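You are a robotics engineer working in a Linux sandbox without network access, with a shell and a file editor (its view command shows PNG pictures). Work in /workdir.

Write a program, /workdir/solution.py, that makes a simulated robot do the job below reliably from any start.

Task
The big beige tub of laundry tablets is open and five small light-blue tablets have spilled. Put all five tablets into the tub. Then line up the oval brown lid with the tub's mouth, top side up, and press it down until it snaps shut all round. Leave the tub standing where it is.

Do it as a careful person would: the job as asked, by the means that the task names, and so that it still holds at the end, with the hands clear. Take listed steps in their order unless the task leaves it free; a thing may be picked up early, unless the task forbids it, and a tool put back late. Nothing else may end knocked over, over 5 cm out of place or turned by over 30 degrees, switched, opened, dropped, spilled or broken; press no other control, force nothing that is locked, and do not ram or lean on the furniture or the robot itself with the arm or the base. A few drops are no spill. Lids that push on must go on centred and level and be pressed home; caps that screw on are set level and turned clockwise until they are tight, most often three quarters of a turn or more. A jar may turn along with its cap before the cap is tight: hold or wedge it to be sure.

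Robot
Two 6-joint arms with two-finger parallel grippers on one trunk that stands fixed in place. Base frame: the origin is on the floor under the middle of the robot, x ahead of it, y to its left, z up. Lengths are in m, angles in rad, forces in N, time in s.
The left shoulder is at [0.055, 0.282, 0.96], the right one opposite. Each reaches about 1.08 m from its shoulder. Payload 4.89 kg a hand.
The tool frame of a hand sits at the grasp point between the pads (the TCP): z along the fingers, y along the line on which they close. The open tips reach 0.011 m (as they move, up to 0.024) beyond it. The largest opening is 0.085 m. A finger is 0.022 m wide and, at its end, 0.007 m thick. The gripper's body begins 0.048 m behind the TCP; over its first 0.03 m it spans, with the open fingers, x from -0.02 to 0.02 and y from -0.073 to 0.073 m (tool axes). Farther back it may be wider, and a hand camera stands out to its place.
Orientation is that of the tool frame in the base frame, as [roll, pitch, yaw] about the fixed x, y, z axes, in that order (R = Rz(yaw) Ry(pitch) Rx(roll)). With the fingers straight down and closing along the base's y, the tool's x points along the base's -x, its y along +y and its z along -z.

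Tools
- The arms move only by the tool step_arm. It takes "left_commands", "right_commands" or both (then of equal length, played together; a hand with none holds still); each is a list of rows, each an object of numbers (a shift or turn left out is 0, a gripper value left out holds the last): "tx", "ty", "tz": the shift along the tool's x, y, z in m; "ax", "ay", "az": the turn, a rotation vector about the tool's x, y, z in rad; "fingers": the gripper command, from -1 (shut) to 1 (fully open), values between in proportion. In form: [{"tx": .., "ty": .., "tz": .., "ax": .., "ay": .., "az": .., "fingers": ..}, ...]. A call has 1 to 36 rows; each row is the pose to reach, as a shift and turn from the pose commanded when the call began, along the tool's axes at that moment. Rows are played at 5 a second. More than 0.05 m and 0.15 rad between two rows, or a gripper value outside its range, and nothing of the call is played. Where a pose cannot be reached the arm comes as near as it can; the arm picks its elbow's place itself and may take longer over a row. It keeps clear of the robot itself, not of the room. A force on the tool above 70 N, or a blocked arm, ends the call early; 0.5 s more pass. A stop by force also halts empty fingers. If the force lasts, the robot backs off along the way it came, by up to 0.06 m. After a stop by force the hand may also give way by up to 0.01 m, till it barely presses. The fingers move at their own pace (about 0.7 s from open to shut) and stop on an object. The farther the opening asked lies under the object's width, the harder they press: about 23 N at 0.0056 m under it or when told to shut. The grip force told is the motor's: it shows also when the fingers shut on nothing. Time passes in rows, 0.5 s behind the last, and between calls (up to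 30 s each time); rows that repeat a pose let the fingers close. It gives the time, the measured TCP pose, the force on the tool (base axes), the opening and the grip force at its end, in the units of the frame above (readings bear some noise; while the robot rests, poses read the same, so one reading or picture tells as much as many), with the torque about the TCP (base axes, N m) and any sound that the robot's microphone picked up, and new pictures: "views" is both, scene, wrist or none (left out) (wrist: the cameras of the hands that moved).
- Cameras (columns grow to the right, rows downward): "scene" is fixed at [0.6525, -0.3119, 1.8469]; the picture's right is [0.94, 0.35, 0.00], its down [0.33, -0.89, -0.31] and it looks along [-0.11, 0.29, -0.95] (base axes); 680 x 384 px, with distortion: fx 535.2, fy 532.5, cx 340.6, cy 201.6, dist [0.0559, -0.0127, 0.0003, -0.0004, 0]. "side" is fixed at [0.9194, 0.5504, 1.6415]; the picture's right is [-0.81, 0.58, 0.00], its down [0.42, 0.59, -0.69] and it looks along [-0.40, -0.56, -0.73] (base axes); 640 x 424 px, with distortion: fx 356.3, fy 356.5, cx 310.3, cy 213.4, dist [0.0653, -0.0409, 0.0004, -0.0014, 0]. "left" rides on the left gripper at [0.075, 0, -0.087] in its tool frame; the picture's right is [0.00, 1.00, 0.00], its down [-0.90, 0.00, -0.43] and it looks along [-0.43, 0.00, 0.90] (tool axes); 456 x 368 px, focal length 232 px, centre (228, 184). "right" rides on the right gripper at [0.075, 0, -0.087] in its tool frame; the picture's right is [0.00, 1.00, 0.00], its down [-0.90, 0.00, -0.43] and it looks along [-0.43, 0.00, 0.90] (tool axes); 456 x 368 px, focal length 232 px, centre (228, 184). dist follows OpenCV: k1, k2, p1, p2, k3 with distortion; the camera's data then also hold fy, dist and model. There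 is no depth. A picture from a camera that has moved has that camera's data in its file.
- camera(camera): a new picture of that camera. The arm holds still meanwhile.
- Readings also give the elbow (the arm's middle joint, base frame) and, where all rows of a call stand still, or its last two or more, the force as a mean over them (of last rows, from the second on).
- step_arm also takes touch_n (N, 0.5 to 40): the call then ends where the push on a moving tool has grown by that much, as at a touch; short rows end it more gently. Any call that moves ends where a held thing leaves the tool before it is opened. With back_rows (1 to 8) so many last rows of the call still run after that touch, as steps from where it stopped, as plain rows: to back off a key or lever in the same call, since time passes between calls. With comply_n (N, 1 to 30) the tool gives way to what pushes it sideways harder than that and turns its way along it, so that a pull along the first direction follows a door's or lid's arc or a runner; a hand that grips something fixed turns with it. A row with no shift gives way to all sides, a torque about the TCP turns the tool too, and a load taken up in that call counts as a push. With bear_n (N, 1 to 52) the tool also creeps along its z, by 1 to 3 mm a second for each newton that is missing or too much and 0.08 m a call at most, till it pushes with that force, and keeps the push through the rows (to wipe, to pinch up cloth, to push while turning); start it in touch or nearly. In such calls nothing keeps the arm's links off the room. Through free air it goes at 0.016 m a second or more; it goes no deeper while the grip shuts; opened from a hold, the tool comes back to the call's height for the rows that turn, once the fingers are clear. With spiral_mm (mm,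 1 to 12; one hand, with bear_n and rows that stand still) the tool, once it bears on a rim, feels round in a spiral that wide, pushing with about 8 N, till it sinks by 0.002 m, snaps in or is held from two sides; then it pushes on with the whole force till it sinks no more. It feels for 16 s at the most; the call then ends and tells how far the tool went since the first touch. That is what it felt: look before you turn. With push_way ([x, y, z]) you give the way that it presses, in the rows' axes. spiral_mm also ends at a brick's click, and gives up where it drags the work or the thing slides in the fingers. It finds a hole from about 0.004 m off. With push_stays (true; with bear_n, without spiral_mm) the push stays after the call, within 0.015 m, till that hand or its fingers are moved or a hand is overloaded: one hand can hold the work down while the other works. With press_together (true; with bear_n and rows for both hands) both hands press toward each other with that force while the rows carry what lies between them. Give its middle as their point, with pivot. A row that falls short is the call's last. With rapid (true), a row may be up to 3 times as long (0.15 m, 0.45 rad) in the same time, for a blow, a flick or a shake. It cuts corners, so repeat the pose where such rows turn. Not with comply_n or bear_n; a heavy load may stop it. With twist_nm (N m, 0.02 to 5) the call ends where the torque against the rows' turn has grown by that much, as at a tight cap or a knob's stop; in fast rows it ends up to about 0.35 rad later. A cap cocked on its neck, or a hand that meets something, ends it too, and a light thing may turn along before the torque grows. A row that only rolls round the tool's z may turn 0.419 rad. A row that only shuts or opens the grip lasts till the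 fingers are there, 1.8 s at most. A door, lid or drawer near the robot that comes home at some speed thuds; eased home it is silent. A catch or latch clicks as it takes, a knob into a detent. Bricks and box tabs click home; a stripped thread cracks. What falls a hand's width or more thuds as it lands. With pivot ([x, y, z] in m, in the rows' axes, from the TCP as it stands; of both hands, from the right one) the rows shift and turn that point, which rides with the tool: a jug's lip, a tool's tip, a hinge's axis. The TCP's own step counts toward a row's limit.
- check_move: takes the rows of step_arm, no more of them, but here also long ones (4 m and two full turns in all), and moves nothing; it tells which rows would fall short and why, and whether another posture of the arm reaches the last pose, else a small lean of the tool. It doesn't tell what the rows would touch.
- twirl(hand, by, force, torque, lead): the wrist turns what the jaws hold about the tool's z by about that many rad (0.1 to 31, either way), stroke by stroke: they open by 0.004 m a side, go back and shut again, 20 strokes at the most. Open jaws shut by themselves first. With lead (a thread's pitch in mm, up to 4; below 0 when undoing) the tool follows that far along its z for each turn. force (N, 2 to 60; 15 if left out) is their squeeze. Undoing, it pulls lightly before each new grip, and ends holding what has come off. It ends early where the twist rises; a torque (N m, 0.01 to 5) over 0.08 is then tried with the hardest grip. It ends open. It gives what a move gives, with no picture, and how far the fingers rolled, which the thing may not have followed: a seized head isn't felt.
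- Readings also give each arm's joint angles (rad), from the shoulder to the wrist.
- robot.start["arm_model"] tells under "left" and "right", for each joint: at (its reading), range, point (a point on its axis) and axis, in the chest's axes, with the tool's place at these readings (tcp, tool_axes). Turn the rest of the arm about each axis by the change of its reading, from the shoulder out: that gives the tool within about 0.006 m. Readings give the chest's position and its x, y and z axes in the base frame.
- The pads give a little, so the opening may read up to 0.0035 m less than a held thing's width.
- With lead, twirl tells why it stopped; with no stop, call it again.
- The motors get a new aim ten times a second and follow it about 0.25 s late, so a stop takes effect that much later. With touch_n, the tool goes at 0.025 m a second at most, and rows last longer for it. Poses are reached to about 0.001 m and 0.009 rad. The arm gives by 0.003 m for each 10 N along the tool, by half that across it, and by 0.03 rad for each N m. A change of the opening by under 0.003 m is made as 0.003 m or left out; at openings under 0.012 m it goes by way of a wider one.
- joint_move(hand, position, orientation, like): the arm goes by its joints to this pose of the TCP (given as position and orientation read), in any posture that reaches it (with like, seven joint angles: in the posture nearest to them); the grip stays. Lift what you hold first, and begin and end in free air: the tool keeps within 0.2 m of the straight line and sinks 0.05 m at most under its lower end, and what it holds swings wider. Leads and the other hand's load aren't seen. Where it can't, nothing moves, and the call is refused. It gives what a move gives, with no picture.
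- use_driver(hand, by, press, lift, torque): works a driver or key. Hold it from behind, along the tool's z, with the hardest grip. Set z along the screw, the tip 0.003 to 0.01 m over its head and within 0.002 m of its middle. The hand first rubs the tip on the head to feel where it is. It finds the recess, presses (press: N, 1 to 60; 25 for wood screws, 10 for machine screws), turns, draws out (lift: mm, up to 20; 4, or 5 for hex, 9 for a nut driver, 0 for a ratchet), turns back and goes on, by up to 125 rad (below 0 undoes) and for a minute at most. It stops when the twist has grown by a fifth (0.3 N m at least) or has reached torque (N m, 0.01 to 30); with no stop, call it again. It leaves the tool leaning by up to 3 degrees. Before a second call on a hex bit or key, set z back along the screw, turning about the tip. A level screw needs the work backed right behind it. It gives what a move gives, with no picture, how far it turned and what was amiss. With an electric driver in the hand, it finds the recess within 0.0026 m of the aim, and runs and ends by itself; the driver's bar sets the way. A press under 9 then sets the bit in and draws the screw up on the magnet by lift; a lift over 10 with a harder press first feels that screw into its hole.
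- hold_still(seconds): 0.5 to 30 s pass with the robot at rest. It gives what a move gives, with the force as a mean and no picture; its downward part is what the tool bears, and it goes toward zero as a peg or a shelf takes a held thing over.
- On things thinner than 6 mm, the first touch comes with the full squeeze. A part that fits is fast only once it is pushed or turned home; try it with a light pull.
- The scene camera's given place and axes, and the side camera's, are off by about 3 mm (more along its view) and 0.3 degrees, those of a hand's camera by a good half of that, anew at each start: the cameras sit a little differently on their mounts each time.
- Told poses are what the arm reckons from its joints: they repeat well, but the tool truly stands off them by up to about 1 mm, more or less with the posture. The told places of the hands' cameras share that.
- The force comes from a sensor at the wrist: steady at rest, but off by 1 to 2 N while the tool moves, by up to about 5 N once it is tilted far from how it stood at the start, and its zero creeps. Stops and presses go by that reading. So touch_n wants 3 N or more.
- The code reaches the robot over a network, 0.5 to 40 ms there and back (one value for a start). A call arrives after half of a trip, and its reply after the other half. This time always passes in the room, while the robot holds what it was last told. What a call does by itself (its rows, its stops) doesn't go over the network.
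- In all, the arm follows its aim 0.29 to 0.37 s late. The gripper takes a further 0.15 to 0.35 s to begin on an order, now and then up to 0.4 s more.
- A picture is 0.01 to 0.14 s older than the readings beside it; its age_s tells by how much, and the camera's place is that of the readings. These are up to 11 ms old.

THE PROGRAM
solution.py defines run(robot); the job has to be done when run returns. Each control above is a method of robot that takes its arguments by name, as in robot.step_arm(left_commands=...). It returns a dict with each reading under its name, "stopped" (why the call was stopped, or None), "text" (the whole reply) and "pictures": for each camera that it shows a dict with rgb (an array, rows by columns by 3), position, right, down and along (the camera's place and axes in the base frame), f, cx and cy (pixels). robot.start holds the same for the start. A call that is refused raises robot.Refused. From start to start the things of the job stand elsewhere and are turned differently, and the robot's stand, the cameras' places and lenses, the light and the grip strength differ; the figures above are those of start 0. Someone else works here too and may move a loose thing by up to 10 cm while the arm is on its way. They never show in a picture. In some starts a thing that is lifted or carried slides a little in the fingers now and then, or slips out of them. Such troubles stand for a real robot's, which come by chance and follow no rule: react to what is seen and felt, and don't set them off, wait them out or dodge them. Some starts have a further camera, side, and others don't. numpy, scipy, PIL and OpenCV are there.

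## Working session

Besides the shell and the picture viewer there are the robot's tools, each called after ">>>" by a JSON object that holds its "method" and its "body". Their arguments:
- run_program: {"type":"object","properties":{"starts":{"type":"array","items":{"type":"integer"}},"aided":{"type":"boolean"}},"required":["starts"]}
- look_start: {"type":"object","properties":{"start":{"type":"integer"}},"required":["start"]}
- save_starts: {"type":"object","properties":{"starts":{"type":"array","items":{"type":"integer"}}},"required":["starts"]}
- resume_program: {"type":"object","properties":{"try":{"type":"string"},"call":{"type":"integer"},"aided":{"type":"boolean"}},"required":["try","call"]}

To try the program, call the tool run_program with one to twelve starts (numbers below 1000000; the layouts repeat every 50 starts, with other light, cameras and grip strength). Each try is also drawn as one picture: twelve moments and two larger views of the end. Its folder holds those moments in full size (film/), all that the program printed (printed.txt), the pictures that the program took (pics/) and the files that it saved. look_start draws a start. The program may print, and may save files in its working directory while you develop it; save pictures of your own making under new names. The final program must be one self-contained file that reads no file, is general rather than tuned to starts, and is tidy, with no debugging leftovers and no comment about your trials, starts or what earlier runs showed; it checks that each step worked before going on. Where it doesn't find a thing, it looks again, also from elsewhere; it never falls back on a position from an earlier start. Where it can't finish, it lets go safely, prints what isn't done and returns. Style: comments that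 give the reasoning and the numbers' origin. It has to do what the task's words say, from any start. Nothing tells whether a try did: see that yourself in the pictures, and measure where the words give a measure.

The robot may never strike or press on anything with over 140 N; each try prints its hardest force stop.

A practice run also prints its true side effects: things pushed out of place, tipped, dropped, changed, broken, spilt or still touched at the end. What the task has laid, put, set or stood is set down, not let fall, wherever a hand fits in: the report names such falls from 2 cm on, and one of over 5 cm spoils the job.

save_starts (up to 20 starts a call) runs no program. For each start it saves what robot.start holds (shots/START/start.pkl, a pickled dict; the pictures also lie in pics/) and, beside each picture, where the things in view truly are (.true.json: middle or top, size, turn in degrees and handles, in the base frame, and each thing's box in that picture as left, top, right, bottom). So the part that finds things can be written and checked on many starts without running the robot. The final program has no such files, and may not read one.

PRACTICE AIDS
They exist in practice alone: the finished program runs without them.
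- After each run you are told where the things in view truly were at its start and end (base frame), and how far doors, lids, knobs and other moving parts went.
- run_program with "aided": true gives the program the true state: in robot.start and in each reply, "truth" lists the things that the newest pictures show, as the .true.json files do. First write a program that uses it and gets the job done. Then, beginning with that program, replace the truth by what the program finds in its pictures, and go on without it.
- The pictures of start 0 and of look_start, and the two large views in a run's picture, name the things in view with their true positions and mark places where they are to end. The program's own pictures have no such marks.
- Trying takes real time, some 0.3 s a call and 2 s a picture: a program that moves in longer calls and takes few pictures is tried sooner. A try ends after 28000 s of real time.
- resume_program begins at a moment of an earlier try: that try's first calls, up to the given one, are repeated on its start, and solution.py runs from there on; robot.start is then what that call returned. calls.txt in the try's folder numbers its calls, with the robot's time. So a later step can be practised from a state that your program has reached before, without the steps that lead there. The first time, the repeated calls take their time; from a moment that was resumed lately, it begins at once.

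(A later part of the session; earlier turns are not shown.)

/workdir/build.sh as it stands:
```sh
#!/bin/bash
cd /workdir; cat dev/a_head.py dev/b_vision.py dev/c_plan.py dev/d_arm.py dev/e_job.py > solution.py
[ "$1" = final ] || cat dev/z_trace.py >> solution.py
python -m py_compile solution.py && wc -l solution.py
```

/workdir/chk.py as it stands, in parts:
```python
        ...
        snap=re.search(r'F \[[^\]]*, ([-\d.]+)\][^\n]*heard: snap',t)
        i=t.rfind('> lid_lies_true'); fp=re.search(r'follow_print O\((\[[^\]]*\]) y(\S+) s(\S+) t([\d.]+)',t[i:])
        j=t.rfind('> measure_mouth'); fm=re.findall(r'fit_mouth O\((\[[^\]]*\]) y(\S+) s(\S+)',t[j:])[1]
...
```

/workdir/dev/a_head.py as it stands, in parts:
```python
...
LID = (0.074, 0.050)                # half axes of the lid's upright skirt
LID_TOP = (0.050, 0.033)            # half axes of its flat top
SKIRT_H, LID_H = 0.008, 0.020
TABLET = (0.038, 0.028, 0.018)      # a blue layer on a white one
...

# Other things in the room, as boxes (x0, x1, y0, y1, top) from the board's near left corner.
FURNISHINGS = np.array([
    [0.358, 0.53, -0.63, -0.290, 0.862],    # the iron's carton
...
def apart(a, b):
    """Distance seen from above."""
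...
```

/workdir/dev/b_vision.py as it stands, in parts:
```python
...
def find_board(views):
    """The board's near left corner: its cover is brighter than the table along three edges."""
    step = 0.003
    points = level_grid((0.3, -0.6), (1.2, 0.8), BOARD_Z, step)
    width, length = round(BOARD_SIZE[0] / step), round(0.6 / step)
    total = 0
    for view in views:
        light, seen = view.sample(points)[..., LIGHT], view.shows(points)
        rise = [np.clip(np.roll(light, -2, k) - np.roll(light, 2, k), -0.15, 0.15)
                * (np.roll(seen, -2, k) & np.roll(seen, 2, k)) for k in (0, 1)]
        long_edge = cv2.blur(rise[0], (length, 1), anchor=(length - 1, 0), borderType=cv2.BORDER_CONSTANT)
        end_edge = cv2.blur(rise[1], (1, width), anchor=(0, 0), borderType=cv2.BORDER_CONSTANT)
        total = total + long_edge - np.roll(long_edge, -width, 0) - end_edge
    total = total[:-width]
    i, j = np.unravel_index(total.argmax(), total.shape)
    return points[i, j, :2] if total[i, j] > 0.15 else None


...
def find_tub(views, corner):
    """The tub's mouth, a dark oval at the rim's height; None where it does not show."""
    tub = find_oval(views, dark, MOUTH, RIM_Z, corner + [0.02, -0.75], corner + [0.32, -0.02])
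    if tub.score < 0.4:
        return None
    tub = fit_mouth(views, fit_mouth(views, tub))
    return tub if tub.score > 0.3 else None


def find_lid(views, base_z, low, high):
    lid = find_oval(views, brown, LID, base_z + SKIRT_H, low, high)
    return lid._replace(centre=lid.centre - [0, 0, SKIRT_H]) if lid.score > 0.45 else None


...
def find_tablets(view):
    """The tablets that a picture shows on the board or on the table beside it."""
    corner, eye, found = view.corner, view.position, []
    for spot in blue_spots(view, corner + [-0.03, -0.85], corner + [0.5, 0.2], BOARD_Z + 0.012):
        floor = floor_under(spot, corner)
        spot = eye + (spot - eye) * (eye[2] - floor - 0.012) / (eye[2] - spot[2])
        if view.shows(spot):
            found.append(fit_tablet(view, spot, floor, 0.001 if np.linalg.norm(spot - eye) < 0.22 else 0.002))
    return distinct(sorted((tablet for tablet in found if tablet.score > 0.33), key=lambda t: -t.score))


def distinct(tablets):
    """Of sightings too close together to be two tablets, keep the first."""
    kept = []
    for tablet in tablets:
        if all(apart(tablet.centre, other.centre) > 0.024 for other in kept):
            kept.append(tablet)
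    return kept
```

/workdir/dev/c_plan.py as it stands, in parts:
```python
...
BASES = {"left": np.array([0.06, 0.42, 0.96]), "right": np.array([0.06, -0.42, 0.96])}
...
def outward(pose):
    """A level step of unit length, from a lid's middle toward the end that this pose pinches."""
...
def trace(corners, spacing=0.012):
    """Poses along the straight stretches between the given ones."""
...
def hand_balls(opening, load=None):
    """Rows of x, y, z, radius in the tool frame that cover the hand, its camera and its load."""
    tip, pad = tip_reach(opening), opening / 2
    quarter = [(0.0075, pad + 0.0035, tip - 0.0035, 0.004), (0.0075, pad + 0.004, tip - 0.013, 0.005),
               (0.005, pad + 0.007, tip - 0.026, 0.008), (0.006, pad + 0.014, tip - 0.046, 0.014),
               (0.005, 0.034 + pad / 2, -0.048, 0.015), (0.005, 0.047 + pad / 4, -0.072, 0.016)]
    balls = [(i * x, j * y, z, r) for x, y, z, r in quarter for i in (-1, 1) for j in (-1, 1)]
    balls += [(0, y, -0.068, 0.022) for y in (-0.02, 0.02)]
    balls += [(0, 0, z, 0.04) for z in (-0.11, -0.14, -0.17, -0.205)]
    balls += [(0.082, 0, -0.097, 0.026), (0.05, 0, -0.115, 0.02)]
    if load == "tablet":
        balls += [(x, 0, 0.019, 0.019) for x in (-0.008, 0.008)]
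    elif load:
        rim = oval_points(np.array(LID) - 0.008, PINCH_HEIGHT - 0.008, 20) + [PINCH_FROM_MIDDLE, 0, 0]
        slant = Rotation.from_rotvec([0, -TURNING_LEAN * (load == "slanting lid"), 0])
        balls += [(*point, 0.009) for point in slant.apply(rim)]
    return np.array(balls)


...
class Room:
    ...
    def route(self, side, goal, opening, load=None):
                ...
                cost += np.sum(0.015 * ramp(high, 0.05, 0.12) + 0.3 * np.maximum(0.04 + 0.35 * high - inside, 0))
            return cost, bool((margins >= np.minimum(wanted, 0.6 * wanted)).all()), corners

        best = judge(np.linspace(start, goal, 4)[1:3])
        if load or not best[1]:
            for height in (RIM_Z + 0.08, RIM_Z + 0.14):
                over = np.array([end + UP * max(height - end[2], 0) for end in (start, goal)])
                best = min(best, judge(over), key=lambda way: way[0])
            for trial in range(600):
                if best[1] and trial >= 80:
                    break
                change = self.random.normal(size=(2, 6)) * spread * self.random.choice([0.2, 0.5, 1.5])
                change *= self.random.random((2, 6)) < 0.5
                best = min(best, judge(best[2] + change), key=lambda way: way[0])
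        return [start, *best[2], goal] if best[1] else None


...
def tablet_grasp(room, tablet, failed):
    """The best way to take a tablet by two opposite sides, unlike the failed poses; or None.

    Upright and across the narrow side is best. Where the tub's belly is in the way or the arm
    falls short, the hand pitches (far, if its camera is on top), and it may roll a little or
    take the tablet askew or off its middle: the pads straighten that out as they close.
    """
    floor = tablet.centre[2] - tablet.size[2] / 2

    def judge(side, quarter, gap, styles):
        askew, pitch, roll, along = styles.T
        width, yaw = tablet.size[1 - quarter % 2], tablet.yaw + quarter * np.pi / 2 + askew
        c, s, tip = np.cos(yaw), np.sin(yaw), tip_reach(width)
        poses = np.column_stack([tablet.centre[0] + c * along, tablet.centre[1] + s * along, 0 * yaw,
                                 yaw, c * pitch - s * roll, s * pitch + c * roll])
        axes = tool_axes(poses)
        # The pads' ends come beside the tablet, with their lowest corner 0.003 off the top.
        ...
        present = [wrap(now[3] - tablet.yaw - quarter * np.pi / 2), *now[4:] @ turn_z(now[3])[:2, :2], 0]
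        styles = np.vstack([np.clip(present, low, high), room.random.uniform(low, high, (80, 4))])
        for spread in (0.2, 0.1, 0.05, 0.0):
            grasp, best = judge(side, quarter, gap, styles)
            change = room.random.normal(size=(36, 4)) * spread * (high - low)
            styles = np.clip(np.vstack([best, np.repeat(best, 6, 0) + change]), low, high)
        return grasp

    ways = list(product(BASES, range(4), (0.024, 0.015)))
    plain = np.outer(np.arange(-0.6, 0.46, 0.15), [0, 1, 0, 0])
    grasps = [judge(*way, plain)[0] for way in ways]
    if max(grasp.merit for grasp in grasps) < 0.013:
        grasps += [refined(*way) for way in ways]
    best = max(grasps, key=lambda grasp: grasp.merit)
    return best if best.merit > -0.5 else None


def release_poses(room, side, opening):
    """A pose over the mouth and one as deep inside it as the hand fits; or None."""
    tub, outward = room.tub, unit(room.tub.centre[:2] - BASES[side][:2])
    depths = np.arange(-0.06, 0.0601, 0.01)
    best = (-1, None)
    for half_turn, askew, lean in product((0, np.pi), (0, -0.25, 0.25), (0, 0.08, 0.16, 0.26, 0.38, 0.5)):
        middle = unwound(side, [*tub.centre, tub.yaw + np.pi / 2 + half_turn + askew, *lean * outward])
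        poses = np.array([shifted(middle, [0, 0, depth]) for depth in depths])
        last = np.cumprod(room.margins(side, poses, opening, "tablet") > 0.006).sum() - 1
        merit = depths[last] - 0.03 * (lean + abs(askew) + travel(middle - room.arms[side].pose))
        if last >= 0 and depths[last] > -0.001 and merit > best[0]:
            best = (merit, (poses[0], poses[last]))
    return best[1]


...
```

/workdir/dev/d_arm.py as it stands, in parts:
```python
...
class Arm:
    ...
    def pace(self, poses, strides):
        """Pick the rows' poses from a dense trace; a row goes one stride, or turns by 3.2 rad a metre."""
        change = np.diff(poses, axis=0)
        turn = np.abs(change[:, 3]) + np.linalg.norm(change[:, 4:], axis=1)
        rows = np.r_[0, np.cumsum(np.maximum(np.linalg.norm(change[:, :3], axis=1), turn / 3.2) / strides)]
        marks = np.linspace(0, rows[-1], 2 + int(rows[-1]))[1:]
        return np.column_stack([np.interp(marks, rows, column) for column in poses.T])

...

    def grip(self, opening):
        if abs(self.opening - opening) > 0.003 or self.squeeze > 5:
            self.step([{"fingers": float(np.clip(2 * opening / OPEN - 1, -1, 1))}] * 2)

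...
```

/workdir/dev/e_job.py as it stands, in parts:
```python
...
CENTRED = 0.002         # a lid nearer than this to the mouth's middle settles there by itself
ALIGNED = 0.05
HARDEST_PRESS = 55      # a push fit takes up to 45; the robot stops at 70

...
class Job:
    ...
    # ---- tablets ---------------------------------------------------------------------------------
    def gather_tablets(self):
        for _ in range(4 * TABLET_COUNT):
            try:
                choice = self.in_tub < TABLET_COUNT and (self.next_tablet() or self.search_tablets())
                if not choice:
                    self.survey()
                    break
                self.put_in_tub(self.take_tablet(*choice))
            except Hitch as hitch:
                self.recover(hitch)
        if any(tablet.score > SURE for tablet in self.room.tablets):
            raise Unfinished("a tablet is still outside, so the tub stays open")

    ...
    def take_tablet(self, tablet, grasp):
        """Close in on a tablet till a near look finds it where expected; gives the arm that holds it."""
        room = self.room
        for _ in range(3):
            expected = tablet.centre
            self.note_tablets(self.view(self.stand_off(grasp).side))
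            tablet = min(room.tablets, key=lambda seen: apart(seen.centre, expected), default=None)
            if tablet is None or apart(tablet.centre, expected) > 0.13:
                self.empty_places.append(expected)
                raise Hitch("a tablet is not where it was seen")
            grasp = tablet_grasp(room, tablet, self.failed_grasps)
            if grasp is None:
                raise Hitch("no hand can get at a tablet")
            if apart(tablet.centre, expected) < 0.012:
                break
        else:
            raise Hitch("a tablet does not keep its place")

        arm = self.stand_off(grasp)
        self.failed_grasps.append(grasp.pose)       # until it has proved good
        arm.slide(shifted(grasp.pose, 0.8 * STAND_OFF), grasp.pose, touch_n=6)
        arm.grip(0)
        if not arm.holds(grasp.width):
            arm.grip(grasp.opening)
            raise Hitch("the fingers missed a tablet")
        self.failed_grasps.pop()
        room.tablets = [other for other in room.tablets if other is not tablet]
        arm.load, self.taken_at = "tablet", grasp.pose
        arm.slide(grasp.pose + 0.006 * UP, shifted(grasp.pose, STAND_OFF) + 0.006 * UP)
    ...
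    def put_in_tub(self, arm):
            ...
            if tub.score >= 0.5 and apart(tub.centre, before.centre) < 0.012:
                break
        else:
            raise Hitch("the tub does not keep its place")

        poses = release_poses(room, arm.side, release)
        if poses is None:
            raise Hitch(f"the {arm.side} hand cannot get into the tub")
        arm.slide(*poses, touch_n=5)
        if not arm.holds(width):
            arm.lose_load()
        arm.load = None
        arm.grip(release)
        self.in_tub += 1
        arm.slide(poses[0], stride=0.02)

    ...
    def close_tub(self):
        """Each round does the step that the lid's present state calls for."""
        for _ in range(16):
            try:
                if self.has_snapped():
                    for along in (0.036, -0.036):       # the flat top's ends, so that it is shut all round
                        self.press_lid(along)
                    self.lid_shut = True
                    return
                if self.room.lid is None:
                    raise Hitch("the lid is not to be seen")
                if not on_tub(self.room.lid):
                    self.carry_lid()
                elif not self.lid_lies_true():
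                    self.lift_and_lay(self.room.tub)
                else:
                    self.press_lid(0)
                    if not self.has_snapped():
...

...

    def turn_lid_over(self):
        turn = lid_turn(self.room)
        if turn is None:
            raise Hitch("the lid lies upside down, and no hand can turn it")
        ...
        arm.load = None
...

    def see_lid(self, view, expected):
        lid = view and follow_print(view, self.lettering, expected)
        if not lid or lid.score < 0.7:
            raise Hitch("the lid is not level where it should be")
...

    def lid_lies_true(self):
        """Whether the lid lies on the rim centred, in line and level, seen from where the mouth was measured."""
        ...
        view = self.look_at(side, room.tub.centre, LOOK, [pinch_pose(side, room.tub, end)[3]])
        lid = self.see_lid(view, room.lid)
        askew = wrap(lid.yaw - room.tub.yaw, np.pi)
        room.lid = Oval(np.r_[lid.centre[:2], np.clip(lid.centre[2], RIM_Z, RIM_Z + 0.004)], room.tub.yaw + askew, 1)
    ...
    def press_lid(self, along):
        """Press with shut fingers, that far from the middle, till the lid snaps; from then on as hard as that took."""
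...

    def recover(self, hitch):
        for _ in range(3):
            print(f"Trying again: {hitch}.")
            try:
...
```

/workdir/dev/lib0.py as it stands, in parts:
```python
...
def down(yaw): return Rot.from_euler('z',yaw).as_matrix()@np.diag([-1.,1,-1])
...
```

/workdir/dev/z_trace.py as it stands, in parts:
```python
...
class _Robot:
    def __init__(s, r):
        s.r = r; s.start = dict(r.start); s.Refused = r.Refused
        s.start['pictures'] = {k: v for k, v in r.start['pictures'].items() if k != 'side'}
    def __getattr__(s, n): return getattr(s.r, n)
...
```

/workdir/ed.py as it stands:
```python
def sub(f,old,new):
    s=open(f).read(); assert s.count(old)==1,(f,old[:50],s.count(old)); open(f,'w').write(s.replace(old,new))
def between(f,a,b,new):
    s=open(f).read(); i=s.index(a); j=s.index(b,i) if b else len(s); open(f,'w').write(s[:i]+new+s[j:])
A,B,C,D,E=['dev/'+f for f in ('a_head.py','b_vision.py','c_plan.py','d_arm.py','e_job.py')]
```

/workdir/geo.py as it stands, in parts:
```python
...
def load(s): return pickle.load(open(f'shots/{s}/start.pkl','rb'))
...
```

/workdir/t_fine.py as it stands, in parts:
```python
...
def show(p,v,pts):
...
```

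View /workdir/m.png

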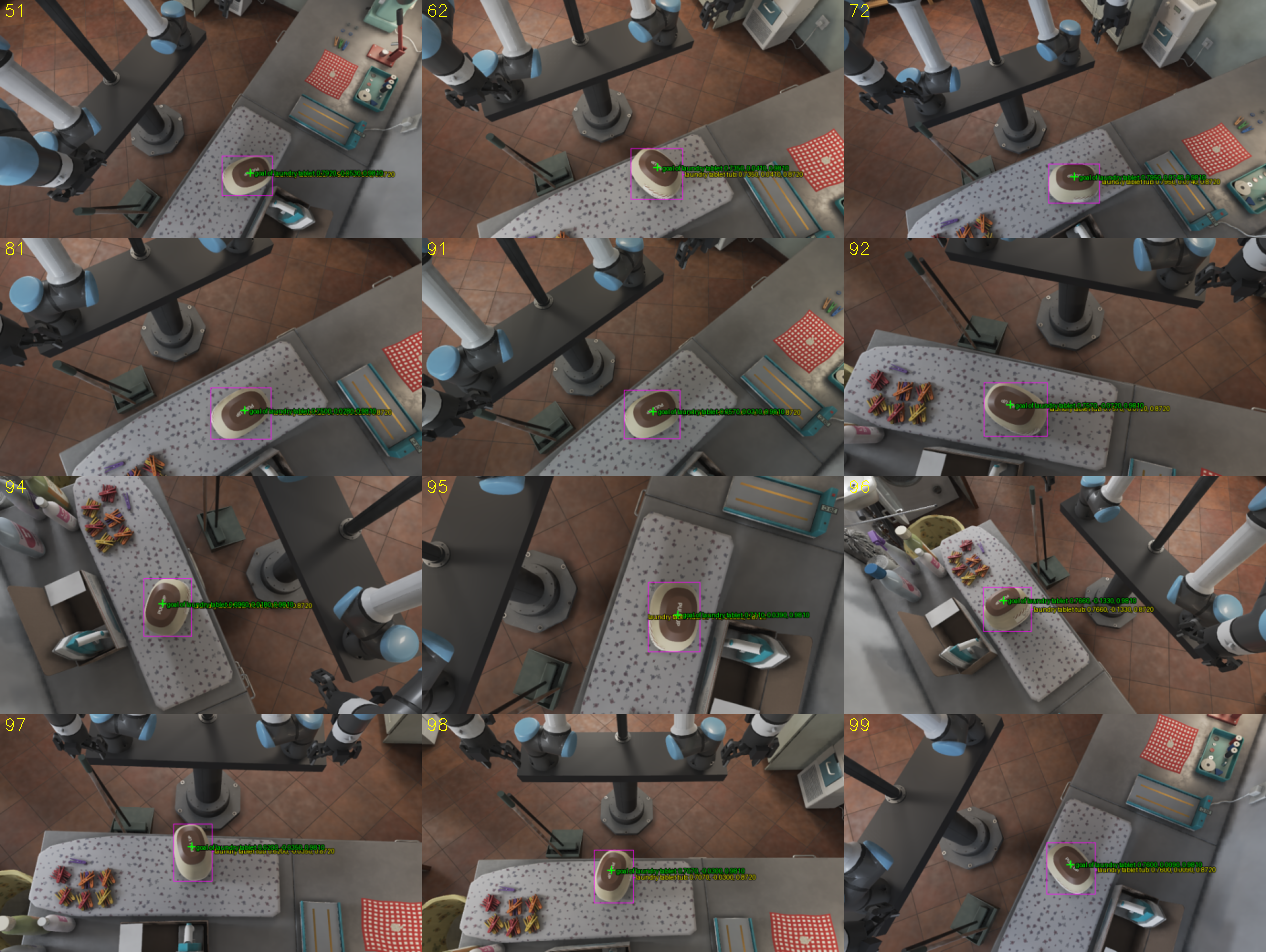

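```bash
cd /workdir && cat > p6.py <<'E'
from ed import *
# a last look at the shut lid
sub(E,'''                    self.lid_shut = True
''','''                    self.lid_shut = self.lid_lies_true(self.room.tub)
''')
sub(E,"elif not self.lid_lies_true():","elif not self.lid_lies_true(self.room.lid):")
sub(E,"    def lid_lies_true(self):","    def lid_lies_true(self, expected):")
sub(E,"        lid = self.see_lid(view, room.lid)\n        askew","        lid = self.see_lid(view, expected)\n        askew")

# comments
sub(A,'''# Other things in the room, as boxes (x0, x1, y0, y1, top) from the board's near left corner.
''','''# Things to keep clear of, as boxes (x0, x1, y0, y1, top) from the board's near left corner;
# triangulated between the cameras and rounded outward.
''')
sub(B,'''    return points[i, j, :2] if total[i, j] > 0.15 else None
''','''    return points[i, j, :2] if total[i, j] > 0.15 else None     # what one whole edge in one view gives
''')
sub(B,'''    """The tub's mouth, a dark oval at the rim's height; None where it does not show."""
''','''    """The tub's mouth, a dark oval at the rim's height; None where it does not show.

    The limits let a mouth pass that is half hidden, or that two cameras place a little apart.
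    """
''')
sub(B,'''def find_lid(views, base_z, low, high):
''','''def find_lid(views, base_z, low, high):
    """The lid, roughly, or None. In plain view it scores 0.7 to 0.9."""
''')
sub(B,'''    """The tablets that a picture shows on the board or on the table beside it."""
''','''    """The tablets that a picture shows on the board or on the table beside it.

    One scores about 0.75 from close by and down to 0.35 from afar, where it is ten pixels long.
    """
''')
sub(B,'''    """Of sightings too close together to be two tablets, keep the first."""
''','''    """Of sightings closer together than a tablet is wide, keep the first."""
''')
sub(C,'''    """Rows of x, y, z, radius in the tool frame that cover the hand, its camera and its load."""
''','''    """Rows of x, y, z, radius in the tool frame that cover the hand, its camera and its load.

    They follow the gripper's given outline: fingers 0.022 by 0.007, the body from 0.048 behind the TCP.
    """
''')
sub(C,'''    take the tablet askew or off its middle: the pads straighten that out as they close.
    """
''','''    take the tablet askew or off its middle: the pads straighten that out as they close.
    A grasp's merit is its clearance, less the clearance that each such concession is worth.
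    """
''')
sub(C,'''    ways = list(product(BASES, range(4), (0.024, 0.015)))
''','''    # The wider gap forgives 0.012 of error a side; the narrower one fits into tight places.
    ways = list(product(BASES, range(4), (0.024, 0.015)))
''')
sub(C,'''    """A pose over the mouth and one as deep inside it as the hand fits; or None."""
''','''    """A pose over the mouth and one as deep inside it as the hand fits; or None.

    The jaws open along the mouth's length. The hand's camera meets the rim at a depth of about 0.055.
    """
''')
sub(D,'''        """Pick the rows' poses from a dense trace; a row goes one stride, or turns by 3.2 rad a metre."""
''','''        """Pick the rows' poses from a dense trace. A row goes one stride, or turns by 3.2 rad for
        each metre of it: a stride of 0.04 thus keeps within the robot's 0.05 and 0.15 rad a row."""
''')
sub(D,'''    def grip(self, opening):
''','''    def grip(self, opening):
        """Changes under 0.003 are not made by the gripper, so they are not asked for."""
''')
sub(E,'''ALIGNED = 0.05
''','''ALIGNED = 0.05          # a turn that puts its ends about as far off the rim
TOUCH = 5               # well over the 2 N by which the force is off while the tool moves
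''')
s=open(E).read(); s=s.replace('touch_n=5','touch_n=TOUCH').replace('touch_n=6','touch_n=TOUCH'); open(E,'w').write(s)
sub(E,'''            if tablet is None or apart(tablet.centre, expected) > 0.13:
''','''            if tablet is None or apart(tablet.centre, expected) > 0.13:     # someone may move it by 0.1
''')
sub(E,'''    def gather_tablets(self):
''','''    def gather_tablets(self):
        """One tablet after the other, with up to four tries for each; then see that none is left outside."""
''')
sub(E,'''    def see_lid(self, view, expected):
''','''    def see_lid(self, view, expected):
        """The lid by its lettering, which scores over 0.9 where it is and under 0.3 elsewhere."""
''')
sub(E,'''    def turn_lid_over(self):
''','''    def turn_lid_over(self):
        """Set right a lid that has landed upside down."""
''')
sub(E,'''    def recover(self, hitch):
''','''    def recover(self, hitch):
        """Empty the hands, draw them back and see how things stand now."""
''')
E
python p6.py; ./build.sh; awk 'length>120{print FILENAME":"FNR": "length}' dev/[a-e]_*.py
python - <<'E'
import ast,re
src=''.join(open('/workdir/dev/'+f).read() for f in('a_head.py','b_vision.py','c_plan.py','d_arm.py','e_job.py'))
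t=ast.parse(src); names=set()
for n in ast.walk(t):
    if isinstance(n,(ast.FunctionDef,ast.ClassDef)): names.add(n.name)
    if isinstance(n,ast.Name) and isinstance(n.ctx,ast.Store): names.add(n.id)
    if isinstance(n,ast.Attribute) and isinstance(n.ctx,ast.Store): names.add(n.attr)
    if isinstance(n,(ast.Import,ast.ImportFrom)): names|={a.asname or a.name for a in n.names}
loads={n.id for n in ast.walk(t) if isinstance(n,ast.Name) and isinstance(n.ctx,ast.Load)}|{n.attr for n in ast.walk(t) if isinstance(n,ast.Attribute) and isinstance(n.ctx,ast.Load)}
print('unused',sorted(names-loads))
print([l for l in src.splitlines() if re.search(r'\b(trial|start|run|earlier|debug)s?\b',l) and ('#' in l or '"""' in l)])
E
```

```text
1480 solution.py
unused ['LID_TOP', '_', '__init__', 'run']
['# Sizes of the things, measured in close pictures. Where they stand is found anew at each run.', '    """Points on a level plane; the first index runs along x, the second along y."""', "    # Counted from 1 in these units, the solver's trial steps are 0.02 mm and 0.0006 rad."]
```

```bash
cd /workdir && cat > p7.py <<'E'
from ed import *
sub(A,'''LID_TOP = (0.050, 0.033)            # half axes of its flat top
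''','''LID_TOP = 0.050                     # half length of its flat top
''')
sub(E,'''                    for along in (0.036, -0.036):       # the flat top's ends, so that it is shut all round
                        self.press_lid(along)
''','''                    for end in (1, -1):     # as far out as the tips stay on the flat top: shut all round
                        self.press_lid(end * (LID_TOP - 0.014))
''')
sub(B,"the solver's trial steps","the solver's probing steps")
s=open(C).read(); s=s.replace('for trial in range(600)','for attempt in range(600)').replace('and trial >= 80','and attempt >= 80'); open(C,'w').write(s)
sub('dev/z_trace.py',"if k != 'side'}","if k != 'side' or r.start['left_position'][0] * 10000 % 2 < 1}")
s=open('chk.py').read()
s=s.replace("i=t.rfind('> lid_lies_true')","i=t.rfind('> lid_lies_true',0,t.rfind('> press_lid')); e=re.search(r'follow_print O\\((\\[[^\\]]*\\]) y(\\S+) s(\\S+) t([\\d.]+)',t[t.rfind('> lid_lies_true'):])")
s=s.replace("'lays',","'| end',((np.array(eval(e.group(1)))-np.array(eval(fm[0])))*1000).round(1),'%.1f'%((float(e.group(2))-float(fm[1])+90)%180-90),e.group(3),e.group(4),'| side',int('pic side' in t),'lays',")
open('chk.py','w').write(s)
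E
python p7.py; ./build.sh
```

```text
1480 solution.py
```

>>> {"method": "run_program", "body": {"starts": [100,103,109,111,131,137,208,212,235,314,421,529]}}

```text
start 100: the program ran to its end; ended at 340 s after 185 calls; force stops 0; side effects: none; picture: runs/028_start100/film.png
truly, at the start (base frame, m): laundry tablet middle [0.817, 0.263, 0.775], turned -114.0 degrees; laundry tablet tub middle [0.62, -0.024, 0.872], turned 91.0 degrees; laundry tablet middle [0.695, 0.197, 0.775], turned 148.0 degrees; laundry tablet middle [0.669, 0.276, 0.775], turned 91.0 degrees; laundry tablet middle [0.834, 0.05, 0.775], turned 40.0 degrees; laundry tablet middle [0.632, 0.156, 0.775], turned 103.0 degrees
truly, at the end (base frame, m): laundry tablet tub middle [0.621, -0.02, 0.872], turned 91.0 degrees
truly, parts that move: contact plate of the iron dock slides from 0 (shut) to 4 (open) mm: -0 at the start, -0 to -0 on the way, -0 at the end; iron dial turns from 0 (shut) to 180 (open) degrees: 180 at the start, 180 to 180 on the way, 180 at the end; top desk drawer slides from 0 (shut) to 400 (open) mm: 0 at the start, 0 to 0 on the way, 0 at the end; relay flag of the iron dock slides from 0 (shut) to 3 (open) mm: -0 at the start, -0 to -0 on the way, -0 at the end; clothes peg jaw turns from 0 (shut) to 18 (open) degrees: -0 at the start, -0 to -0 on the way, -0 at the end; iron box flap turns from 0 (shut) to 150 (open) degrees: 11.9 at the start, 11.9 to 11.9 on the way, 11.9 at the end; clothes peg jaw turns from 0 (shut) to 18 (open) degrees: -0 at the start, -0 to -0 on the way, -0 at the end; wide desk drawer slides from 0 (shut) to 400 (open) mm: 0 at the start, 0 to 0 on the way, 0 at the end
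Trying again: the fingers missed a tablet.

start 103: the program ran to its end; ended at 240 s after 114 calls; force stops 0; side effects: none; picture: runs/028_start103/film.png
truly, at the start (base frame, m): laundry tablet middle [0.861, 0.111, 0.775], turned -145.0 degrees; laundry tablet tub middle [0.75, 0.01, 0.872], turned -90.0 degrees; laundry tablet middle [0.77, 0.233, 0.775], turned -25.0 degrees; laundry tablet middle [0.643, 0.059, 0.775], turned -180.0 degrees; laundry tablet middle [0.632, 0.255, 0.775], turned -120.0 degrees; laundry tablet middle [0.64, 0.153, 0.775], turned -87.0 degrees
truly, at the end (base frame, m): laundry tablet middle [0.795, 0.01, 0.786], turned 90.0 degrees; laundry tablet tub middle [0.75, 0.01, 0.872], turned -90.0 degrees; laundry tablet middle [0.774, -0.03, 0.779], turned 8.0 degrees; laundry tablet middle [0.743, 0.02, 0.807], turned -148.0 degrees; laundry tablet middle [0.755, 0.022, 0.779], turned 142.0 degrees; laundry tablet middle [0.72, -0.01, 0.779], turned 7.0 degrees
truly, parts that move: top desk drawer slides from 0 (shut) to 400 (open) mm: 0 at the start, 0 to 0 on the way, 0 at the end; contact plate of the iron dock slides from 0 (shut) to 4 (open) mm: -0 at the start, -0 to -0 on the way, -0 at the end; iron dial turns from 0 (shut) to 180 (open) degrees: 180 at the start, 180 to 180 on the way, 180 at the end; iron box lid turns from 0 (shut) to 110 (open) degrees: 100 at the start, 100 to 100 on the way, 100 at the end; iron box flap turns from 0 (shut) to 150 (open) degrees: 11.9 at the start, 11.9 to 11.9 on the way, 11.9 at the end; wide desk drawer slides from 0 (shut) to 400 (open) mm: 0 at the start, 0 to 0 on the way, 0 at the end; clothes peg jaw turns from 0 (shut) to 18 (open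) degrees: -0 at the start, -0 to -0 on the way, -0 at the end; clothes peg jaw turns from 0 (shut) to 18 (open) degrees: -0 at the start, -0 to -0 on the way, -0 at the end

start 109: the program ran to its end; ended at 263 s after 128 calls; force stops 0; side effects: none; picture: runs/028_start109/film.png
truly, at the start (base frame, m): laundry tablet middle [0.806, -0.033, 0.775], turned -86.0 degrees; laundry tablet tub middle [0.7, 0.01, 0.872], turned -90.0 degrees; laundry tablet middle [0.556, 0.275, 0.775], turned -138.0 degrees; laundry tablet middle [0.683, 0.278, 0.775], turned 55.0 degrees; laundry tablet middle [0.628, 0.201, 0.775], turned 138.0 degrees; laundry tablet middle [0.575, 0.075, 0.775], turned -20.0 degrees
truly, at the end (base frame, m): laundry tablet middle [0.719, 0.051, 0.784], turned 68.0 degrees; laundry tablet tub middle [0.7, 0.009, 0.872], turned -90.0 degrees; laundry tablet middle [0.69, 0.001, 0.779], turned 168.0 degrees; laundry tablet middle [0.684, 0.058, 0.784], turned 72.0 degrees; laundry tablet middle [0.732, -0.003, 0.779], turned 175.0 degrees; laundry tablet middle [0.683, -0.005, 0.802], turned 30.0 degrees
truly, parts that move: top desk drawer slides from 0 (shut) to 400 (open) mm: 0 at the start, 0 to 0 on the way, 0 at the end; contact plate of the iron dock slides from 0 (shut) to 4 (open) mm: -0 at the start, -0 to -0 on the way, -0 at the end; iron dial turns from 0 (shut) to 180 (open) degrees: 180 at the start, 180 to 180 on the way, 180 at the end; iron box lid turns from 0 (shut) to 110 (open) degrees: 100 at the start, 100 to 100 on the way, 100 at the end; iron box flap turns from 0 (shut) to 150 (open) degrees: 11.9 at the start, 11.9 to 11.9 on the way, 11.9 at the end; wide desk drawer slides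 from 0 (shut) to 400 (open) mm: 0 at the start, 0 to 0 on the way, 0 at the end; clothes peg jaw turns from 0 (shut) to 18 (open) degrees: -0 at the start, -0 to -0 on the way, -0 at the end; clothes peg jaw turns from 0 (shut) to 18 (open) degrees: -0 at the start, -0 to -0 on the way, -0 at the end
Trying again: the tablet slipped out of the fingers.

start 111: the program ran to its end; ended at 278 s after 142 calls; force stops 0; side effects: none; picture: runs/028_start111/film.png
truly, at the start (base frame, m): laundry tablet middle [0.916, 0.228, 0.775], turned -18.0 degrees; laundry tablet tub middle [0.774, 0.027, 0.872], turned -164.0 degrees; laundry tablet middle [0.808, 0.261, 0.775], turned -86.0 degrees; laundry tablet middle [0.725, 0.296, 0.775], turned 22.0 degrees; laundry tablet middle [0.797, 0.169, 0.775], turned -80.0 degrees; laundry tablet middle [0.682, 0.226, 0.775], turned 103.0 degrees
truly, at the end (base frame, m): laundry tablet middle [0.717, 0.01, 0.779], turned -74.0 degrees; laundry tablet tub middle [0.774, 0.027, 0.872], turned -164.0 degrees; laundry tablet middle [0.746, 0.051, 0.779], turned -65.0 degrees; laundry tablet middle [0.771, 0.024, 0.779], turned 28.0 degrees; laundry tablet middle [0.778, 0.018, 0.797], turned -49.0 degrees; laundry tablet middle [0.775, -0.016, 0.789], turned -90.0 degrees
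truly, parts that move: top desk drawer slides from 0 (shut) to 400 (open) mm: 0 at the start, 0 to 0 on the way, 0 at the end; contact plate of the iron dock slides from 0 (shut) to 4 (open) mm: -0 at the start, -0 to -0 on the way, -0 at the end; iron dial turns from 0 (shut) to 180 (open) degrees: 180 at the start, 180 to 180 on the way, 180 at the end; iron box lid turns from 0 (shut) to 110 (open) degrees: 100 at the start, 100 to 100 on the way, 100 at the end; iron box flap turns from 0 (shut) to 150 (open) degrees: 11.9 at the start, 11.9 to 11.9 on the way, 11.9 at the end; wide desk drawer slides from 0 (shut) to 400 (open) mm: 0 at the start, 0 to 0 on the way, 0 at the end; clothes peg jaw turns from 0 (shut) to 18 (open) degrees: -0 at the start, -0 to -0 on the way, -0 at the end; clothes peg jaw turns from 0 (shut) to 18 (open) degrees: -0 at the start, -0 to -0 on the way, -0 at the end
Trying again: the fingers missed a tablet.

start 131: the program ran to its end; ended at 281 s after 126 calls; force stops 0; side effects: none; picture: runs/028_start131/film.png
truly, at the start (base frame, m): laundry tablet middle [0.874, 0.045, 0.775], turned 128.0 degrees; laundry tablet tub middle [0.75, 0.028, 0.872], turned -87.0 degrees; laundry tablet middle [0.635, 0.172, 0.775], turned -44.0 degrees; laundry tablet middle [0.771, 0.204, 0.775], turned 82.0 degrees; laundry tablet middle [0.6, 0.278, 0.775], turned 172.0 degrees; laundry tablet middle [0.681, 0.237, 0.775], turned 55.0 degrees
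truly, at the end (base frame, m): laundry tablet middle [0.743, 0.028, 0.815], turned 95.0 degrees; laundry tablet tub middle [0.744, 0.027, 0.872], turned -87.0 degrees; laundry tablet middle [0.735, -0.026, 0.779], turned -124.0 degrees; laundry tablet middle [0.733, 0.017, 0.797], turned 14.0 degrees; laundry tablet middle [0.771, 0.013, 0.779], turned -123.0 degrees; laundry tablet middle [0.735, 0.036, 0.779], turned 5.0 degrees
truly, parts that move: top desk drawer slides from 0 (shut) to 400 (open) mm: 0 at the start, 0 to 0 on the way, 0 at the end; iron dial turns from 0 (shut) to 180 (open) degrees: 180 at the start, 180 to 180 on the way, 180 at the end; iron box lid turns from 0 (shut) to 110 (open) degrees: 100 at the start, 100 to 100 on the way, 100 at the end; iron box flap turns from 0 (shut) to 150 (open) degrees: 11.9 at the start, 11.9 to 11.9 on the way, 11.9 at the end; clothes peg jaw turns from 0 (shut) to 18 (open) degrees: -0 at the start, -0 to -0 on the way, -0 at the end; clothes peg jaw turns from 0 (shut) to 18 (open) degrees: -0 at the start, -0 to -0 on the way, -0 at the end; wide desk drawer slides from 0 (shut) to 400 (open) mm: 0 at the start, 0 to 0 on the way, 0 at the end; clothes peg jaw turns from 0 (shut) to 18 (open) degrees: -0 at the start, -0 to -0 on the way, -0 at the end
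Trying again: the tablet slipped out of the fingers.

start 137: the program ran to its end; ended at 261 s after 122 calls; force stops 0; side effects: none; picture: runs/028_start137/film.png
truly, at the start (base frame, m): laundry tablet middle [0.882, -0.002, 0.775], turned -95.0 degrees; laundry tablet tub middle [0.733, 0.002, 0.872], turned 123.0 degrees; laundry tablet middle [0.761, 0.252, 0.775], turned 3.0 degrees; laundry tablet middle [0.589, 0.244, 0.775], turned 176.0 degrees; laundry tablet middle [0.706, 0.294, 0.775], turned -137.0 degrees; laundry tablet middle [0.65, 0.229, 0.775], turned 172.0 degrees
truly, at the end (base frame, m): laundry tablet tub middle [0.733, 0.002, 0.872], turned 123.0 degrees
truly, parts that move: top desk drawer slides from 0 (shut) to 400 (open) mm: 0 at the start, 0 to 0 on the way, 0 at the end; contact plate of the iron dock slides from 0 (shut) to 4 (open) mm: -0 at the start, -0 to -0 on the way, -0 at the end; iron dial turns from 0 (shut) to 180 (open) degrees: 180 at the start, 180 to 180 on the way, 180 at the end; iron box lid turns from 0 (shut) to 110 (open) degrees: 100 at the start, 100 to 100 on the way, 100 at the end; iron box flap turns from 0 (shut) to 150 (open) degrees: 11.9 at the start, 11.9 to 11.9 on the way, 11.9 at the end; wide desk drawer slides from 0 (shut) to 400 (open) mm: 0 at the start, 0 to 0 on the way, 0 at the end; clothes peg jaw turns from 0 (shut) to 18 (open) degrees: -0 at the start, -0 to -0 on the way, -0 at the end; clothes peg jaw turns from 0 (shut) to 18 (open) degrees: -0 at the start, -0 to -0 on the way, -0 at the end
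Trying again: stopped in row 9 (left hand): the force on the tool changed by as much as was asked.

start 208: the program ran to its end; ended at 283 s after 142 calls; force stops 0; side effects: none; picture: runs/028_start208/film.png
truly, at the start (base frame, m): laundry tablet middle [0.663, 0.146, 0.775], turned 82.0 degrees; laundry tablet tub middle [0.782, -0.008, 0.872], turned 11.0 degrees; laundry tablet middle [0.813, 0.231, 0.775], turned -159.0 degrees; laundry tablet middle [0.815, 0.124, 0.775], turned 153.0 degrees; laundry tablet middle [0.736, 0.127, 0.775], turned 20.0 degrees; laundry tablet middle [0.621, 0.012, 0.775], turned -3.0 degrees
truly, at the end (base frame, m): laundry tablet tub middle [0.782, -0.008, 0.872], turned 11.0 degrees
truly, parts that move: contact plate of the iron dock slides from 0 (shut) to 4 (open) mm: -0 at the start, -0 to -0 on the way, -0 at the end; top desk drawer slides from 0 (shut) to 400 (open) mm: 0 at the start, 0 to 0 on the way, 0 at the end; iron dial turns from 0 (shut) to 180 (open) degrees: 180 at the start, 180 to 180 on the way, 180 at the end; iron box lid turns from 0 (shut) to 110 (open) degrees: 100 at the start, 100 to 100 on the way, 100 at the end; iron box flap turns from 0 (shut) to 150 (open) degrees: 11.9 at the start, 11.9 to 11.9 on the way, 11.9 at the end; wide desk drawer slides from 0 (shut) to 400 (open) mm: 0 at the start, 0 to 0 on the way, 0 at the end; clothes peg jaw turns from 0 (shut) to 18 (open) degrees: -0 at the start, -0 to -0 on the way, -0 at the end; clothes peg jaw turns from 0 (shut) to 18 (open) degrees: -0 at the start, -0 to -0 on the way, -0 at the end
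Trying again: the fingers missed a tablet.

start 212: the program ran to its end; ended at 309 s after 152 calls; force stops 0; side effects: none; picture: runs/028_start212/film.png
truly, at the start (base frame, m): laundry tablet middle [0.701, 0.232, 0.775], turned -126.0 degrees; laundry tablet tub middle [0.735, 0.041, 0.872], turned 25.0 degrees; laundry tablet middle [0.655, 0.296, 0.775], turned 10.0 degrees; laundry tablet middle [0.878, 0.25, 0.775], turned 165.0 degrees; laundry tablet middle [0.774, 0.254, 0.775], turned -145.0 degrees; laundry tablet middle [0.917, 0.097, 0.775], turned 31.0 degrees
truly, at the end (base frame, m): laundry tablet middle [0.794, 0.071, 0.787], turned -46.0 degrees; laundry tablet tub middle [0.736, 0.04, 0.872], turned 25.0 degrees; laundry tablet middle [0.701, 0.03, 0.784], turned -76.0 degrees; laundry tablet middle [0.733, 0.041, 0.779], turned 122.0 degrees; laundry tablet middle [0.778, 0.042, 0.779], turned -135.0 degrees; laundry tablet middle [0.761, 0.097, 0.791], turned -76.0 degrees
truly, parts that move: top desk drawer slides from 0 (shut) to 400 (open) mm: 0 at the start, 0 to 0 on the way, 0 at the end; contact plate of the iron dock slides from 0 (shut) to 4 (open) mm: -0 at the start, -0 to -0 on the way, -0 at the end; iron dial turns from 0 (shut) to 180 (open) degrees: 180 at the start, 180 to 180 on the way, 180 at the end; wide desk drawer slides from 0 (shut) to 400 (open) mm: 0 at the start, 0 to 0 on the way, 0 at the end; iron box flap turns from 0 (shut) to 150 (open) degrees: 11.9 at the start, 11.9 to 11.9 on the way, 11.9 at the end; iron box lid turns from 0 (shut) to 110 (open) degrees: 100 at the start, 100 to 100 on the way, 100 at the end; clothes peg jaw turns from 0 (shut) to 18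 (open) degrees: -0 at the start, -0 to -0 on the way, -0 at the end; clothes peg jaw turns from 0 (shut) to 18 (open) degrees: -0 at the start, -0 to -0 on the way, -0 at the end
Trying again: the lid slipped out of the fingers.

start 235: the program ran to its end; ended at 272 s after 133 calls; force stops 0; side effects: none; picture: runs/028_start235/film.png
truly, at the start (base frame, m): laundry tablet middle [0.839, 0.054, 0.775], turned 119.0 degrees; laundry tablet tub middle [0.7, 0.01, 0.872], turned -90.0 degrees; laundry tablet middle [0.781, 0.277, 0.775], turned 155.0 degrees; laundry tablet middle [0.548, 0.077, 0.775], turned -37.0 degrees; laundry tablet middle [0.751, 0.219, 0.775], turned 119.0 degrees; laundry tablet middle [0.569, 0.182, 0.775], turned -8.0 degrees
truly, at the end (base frame, m): laundry tablet middle [0.677, -0.033, 0.784], turned 39.0 degrees; laundry tablet tub middle [0.702, 0.01, 0.872], turned -90.0 degrees; laundry tablet middle [0.671, 0.004, 0.779], turned 113.0 degrees; laundry tablet middle [0.713, -0.003, 0.779], turned -53.0 degrees; laundry tablet middle [0.71, -0.054, 0.789], turned 55.0 degrees; laundry tablet middle [0.698, 0.036, 0.779], turned 28.0 degrees
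truly, parts that move: contact plate of the iron dock slides from 0 (shut) to 4 (open) mm: -0 at the start, -0 to -0 on the way, -0 at the end; top desk drawer slides from 0 (shut) to 400 (open) mm: 0 at the start, 0 to 0 on the way, 0 at the end; iron dial turns from 0 (shut) to 180 (open) degrees: 180 at the start, 180 to 180 on the way, 180 at the end; iron box lid turns from 0 (shut) to 110 (open) degrees: 100 at the start, 100 to 100 on the way, 100 at the end; iron box flap turns from 0 (shut) to 150 (open) degrees: 11.9 at the start, 11.9 to 11.9 on the way, 11.9 at the end; wide desk drawer slides from 0 (shut) to 400 (open) mm: 0 at the start, 0 to 0 on the way, 0 at the end; clothes peg jaw turns from 0 (shut) to 18 (open) degrees: -0 at the start, -0 to -0 on the way, -0 at the end; clothes peg jaw turns from 0 (shut) to 18 (open) degrees: -0 at the start, -0 to -0 on the way, -0 at the end
Trying again: the tablet slipped out of the fingers.
Trying again: the lid slipped out of the fingers.

start 314: the program ran to its end; ended at 291 s after 143 calls; force stops 0; side effects: none; picture: runs/028_start314/film.png
truly, at the start (base frame, m): laundry tablet middle [0.856, 0.227, 0.775], turned 74.0 degrees; laundry tablet tub middle [0.75, -0.04, 0.872], turned -90.0 degrees; laundry tablet middle [0.754, 0.177, 0.775], turned 0.0 degrees; laundry tablet middle [0.594, 0.213, 0.775], turned 138.0 degrees; laundry tablet middle [0.872, 0.012, 0.775], turned 46.0 degrees; laundry tablet middle [0.623, 0.002, 0.775], turned -151.0 degrees
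truly, at the end (base frame, m): laundry tablet tub middle [0.751, -0.041, 0.872], turned -90.0 degrees
truly, parts that move: top desk drawer slides from 0 (shut) to 400 (open) mm: 0 at the start, 0 to 0 on the way, 0 at the end; contact plate of the iron dock slides from 0 (shut) to 4 (open) mm: -0 at the start, -0 to -0 on the way, -0 at the end; iron dial turns from 0 (shut) to 180 (open) degrees: 180 at the start, 180 to 180 on the way, 180 at the end; iron box lid turns from 0 (shut) to 110 (open) degrees: 100 at the start, 100 to 100 on the way, 100 at the end; iron box flap turns from 0 (shut) to 150 (open) degrees: 11.9 at the start, 11.9 to 11.9 on the way, 11.9 at the end; wide desk drawer slides from 0 (shut) to 400 (open) mm: 0 at the start, 0 to 0 on the way, 0 at the end; clothes peg jaw turns from 0 (shut) to 18 (open) degrees: -0 at the start, -0 to -0 on the way, -0 at the end; clothes peg jaw turns from 0 (shut) to 18 (open) degrees: -0 at the start, -0 to -0 on the way, -0 at the end
Trying again: the fingers missed a tablet.
Trying again: the tablet slipped out of the fingers.

start 421: the program ran to its end; ended at 237 s after 109 calls; force stops 0; side effects: none; picture: runs/028_start421/film.png
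truly, at the start (base frame, m): laundry tablet middle [0.908, 0.077, 0.775], turned 39.0 degrees; laundry tablet tub middle [0.76, 0.055, 0.872], turned -3.0 degrees; laundry tablet middle [0.815, 0.167, 0.775], turned -11.0 degrees; laundry tablet middle [0.794, 0.29, 0.775], turned 60.0 degrees; laundry tablet middle [0.648, 0.237, 0.775], turned 168.0 degrees; laundry tablet middle [0.712, 0.185, 0.775], turned 73.0 degrees
truly, at the end (base frame, m): laundry tablet middle [0.808, 0.082, 0.784], turned -36.0 degrees; laundry tablet tub middle [0.76, 0.054, 0.872], turned -3.0 degrees; laundry tablet middle [0.774, 0.057, 0.796], turned -11.0 degrees; laundry tablet middle [0.758, 0.067, 0.779], turned 72.0 degrees; laundry tablet middle [0.744, 0.025, 0.779], turned 74.0 degrees; laundry tablet middle [0.812, 0.042, 0.779], turned 118.0 degrees
truly, parts that move: top desk drawer slides from 0 (shut) to 400 (open) mm: 0 at the start, 0 to 0 on the way, 0 at the end; contact plate of the iron dock slides from 0 (shut) to 4 (open) mm: -0 at the start, -0 to -0 on the way, -0 at the end; iron dial turns from 0 (shut) to 180 (open) degrees: 180 at the start, 180 to 180 on the way, 180 at the end; iron box lid turns from 0 (shut) to 110 (open) degrees: 100 at the start, 100 to 100 on the way, 100 at the end; iron box flap turns from 0 (shut) to 150 (open) degrees: 11.9 at the start, 11.9 to 11.9 on the way, 11.9 at the end; wide desk drawer slides from 0 (shut) to 400 (open) mm: 0 at the start, 0 to 0 on the way, 0 at the end; clothes peg jaw turns from 0 (shut) to 18 (open) degrees: -0 at the start, -0 to -0 on the way, -0 at the end; clothes peg jaw turns from 0 (shut) to 18 (open) degrees: -0 at the start, -0 to -0 on the way, -0 at the end

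start 529: the program ran to its end; ended at 242 s after 120 calls; force stops 0; side effects: none; picture: runs/028_start529/film.png
truly, at the start (base frame, m): laundry tablet middle [0.794, 0.095, 0.775], turned -167.0 degrees; laundry tablet tub middle [0.744, -0.067, 0.872], turned -2.0 degrees; laundry tablet middle [0.655, 0.279, 0.775], turned -69.0 degrees; laundry tablet middle [0.728, 0.197, 0.775], turned 73.0 degrees; laundry tablet middle [0.659, 0.101, 0.775], turned -19.0 degrees; laundry tablet middle [0.818, 0.202, 0.775], turned 98.0 degrees
truly, at the end (base frame, m): laundry tablet tub middle [0.744, -0.067, 0.872], turned -2.0 degrees
truly, parts that move: top desk drawer slides from 0 (shut) to 400 (open) mm: 0 at the start, 0 to 0 on the way, 0 at the end; contact plate of the iron dock slides from 0 (shut) to 4 (open) mm: -0 at the start, -0 to -0 on the way, -0 at the end; iron dial turns from 0 (shut) to 180 (open) degrees: 180 at the start, 180 to 180 on the way, 180 at the end; iron box flap turns from 0 (shut) to 150 (open) degrees: 11.9 at the start, 11.9 to 11.9 on the way, 11.9 at the end; clothes peg jaw turns from 0 (shut) to 18 (open) degrees: -0 at the start, -0 to -0 on the way, -0 at the end; clothes peg jaw turns from 0 (shut) to 18 (open) degrees: -0 at the start, -0 to -0 on the way, -0 at the end; iron box lid turns from 0 (shut) to 110 (open) degrees: 100 at the start, 100 to 100 on the way, 100 at the end; wide desk drawer slides from 0 (shut) to 400 (open) mm: 0 at the start, 0 to 0 on the way, 0 at the end
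```

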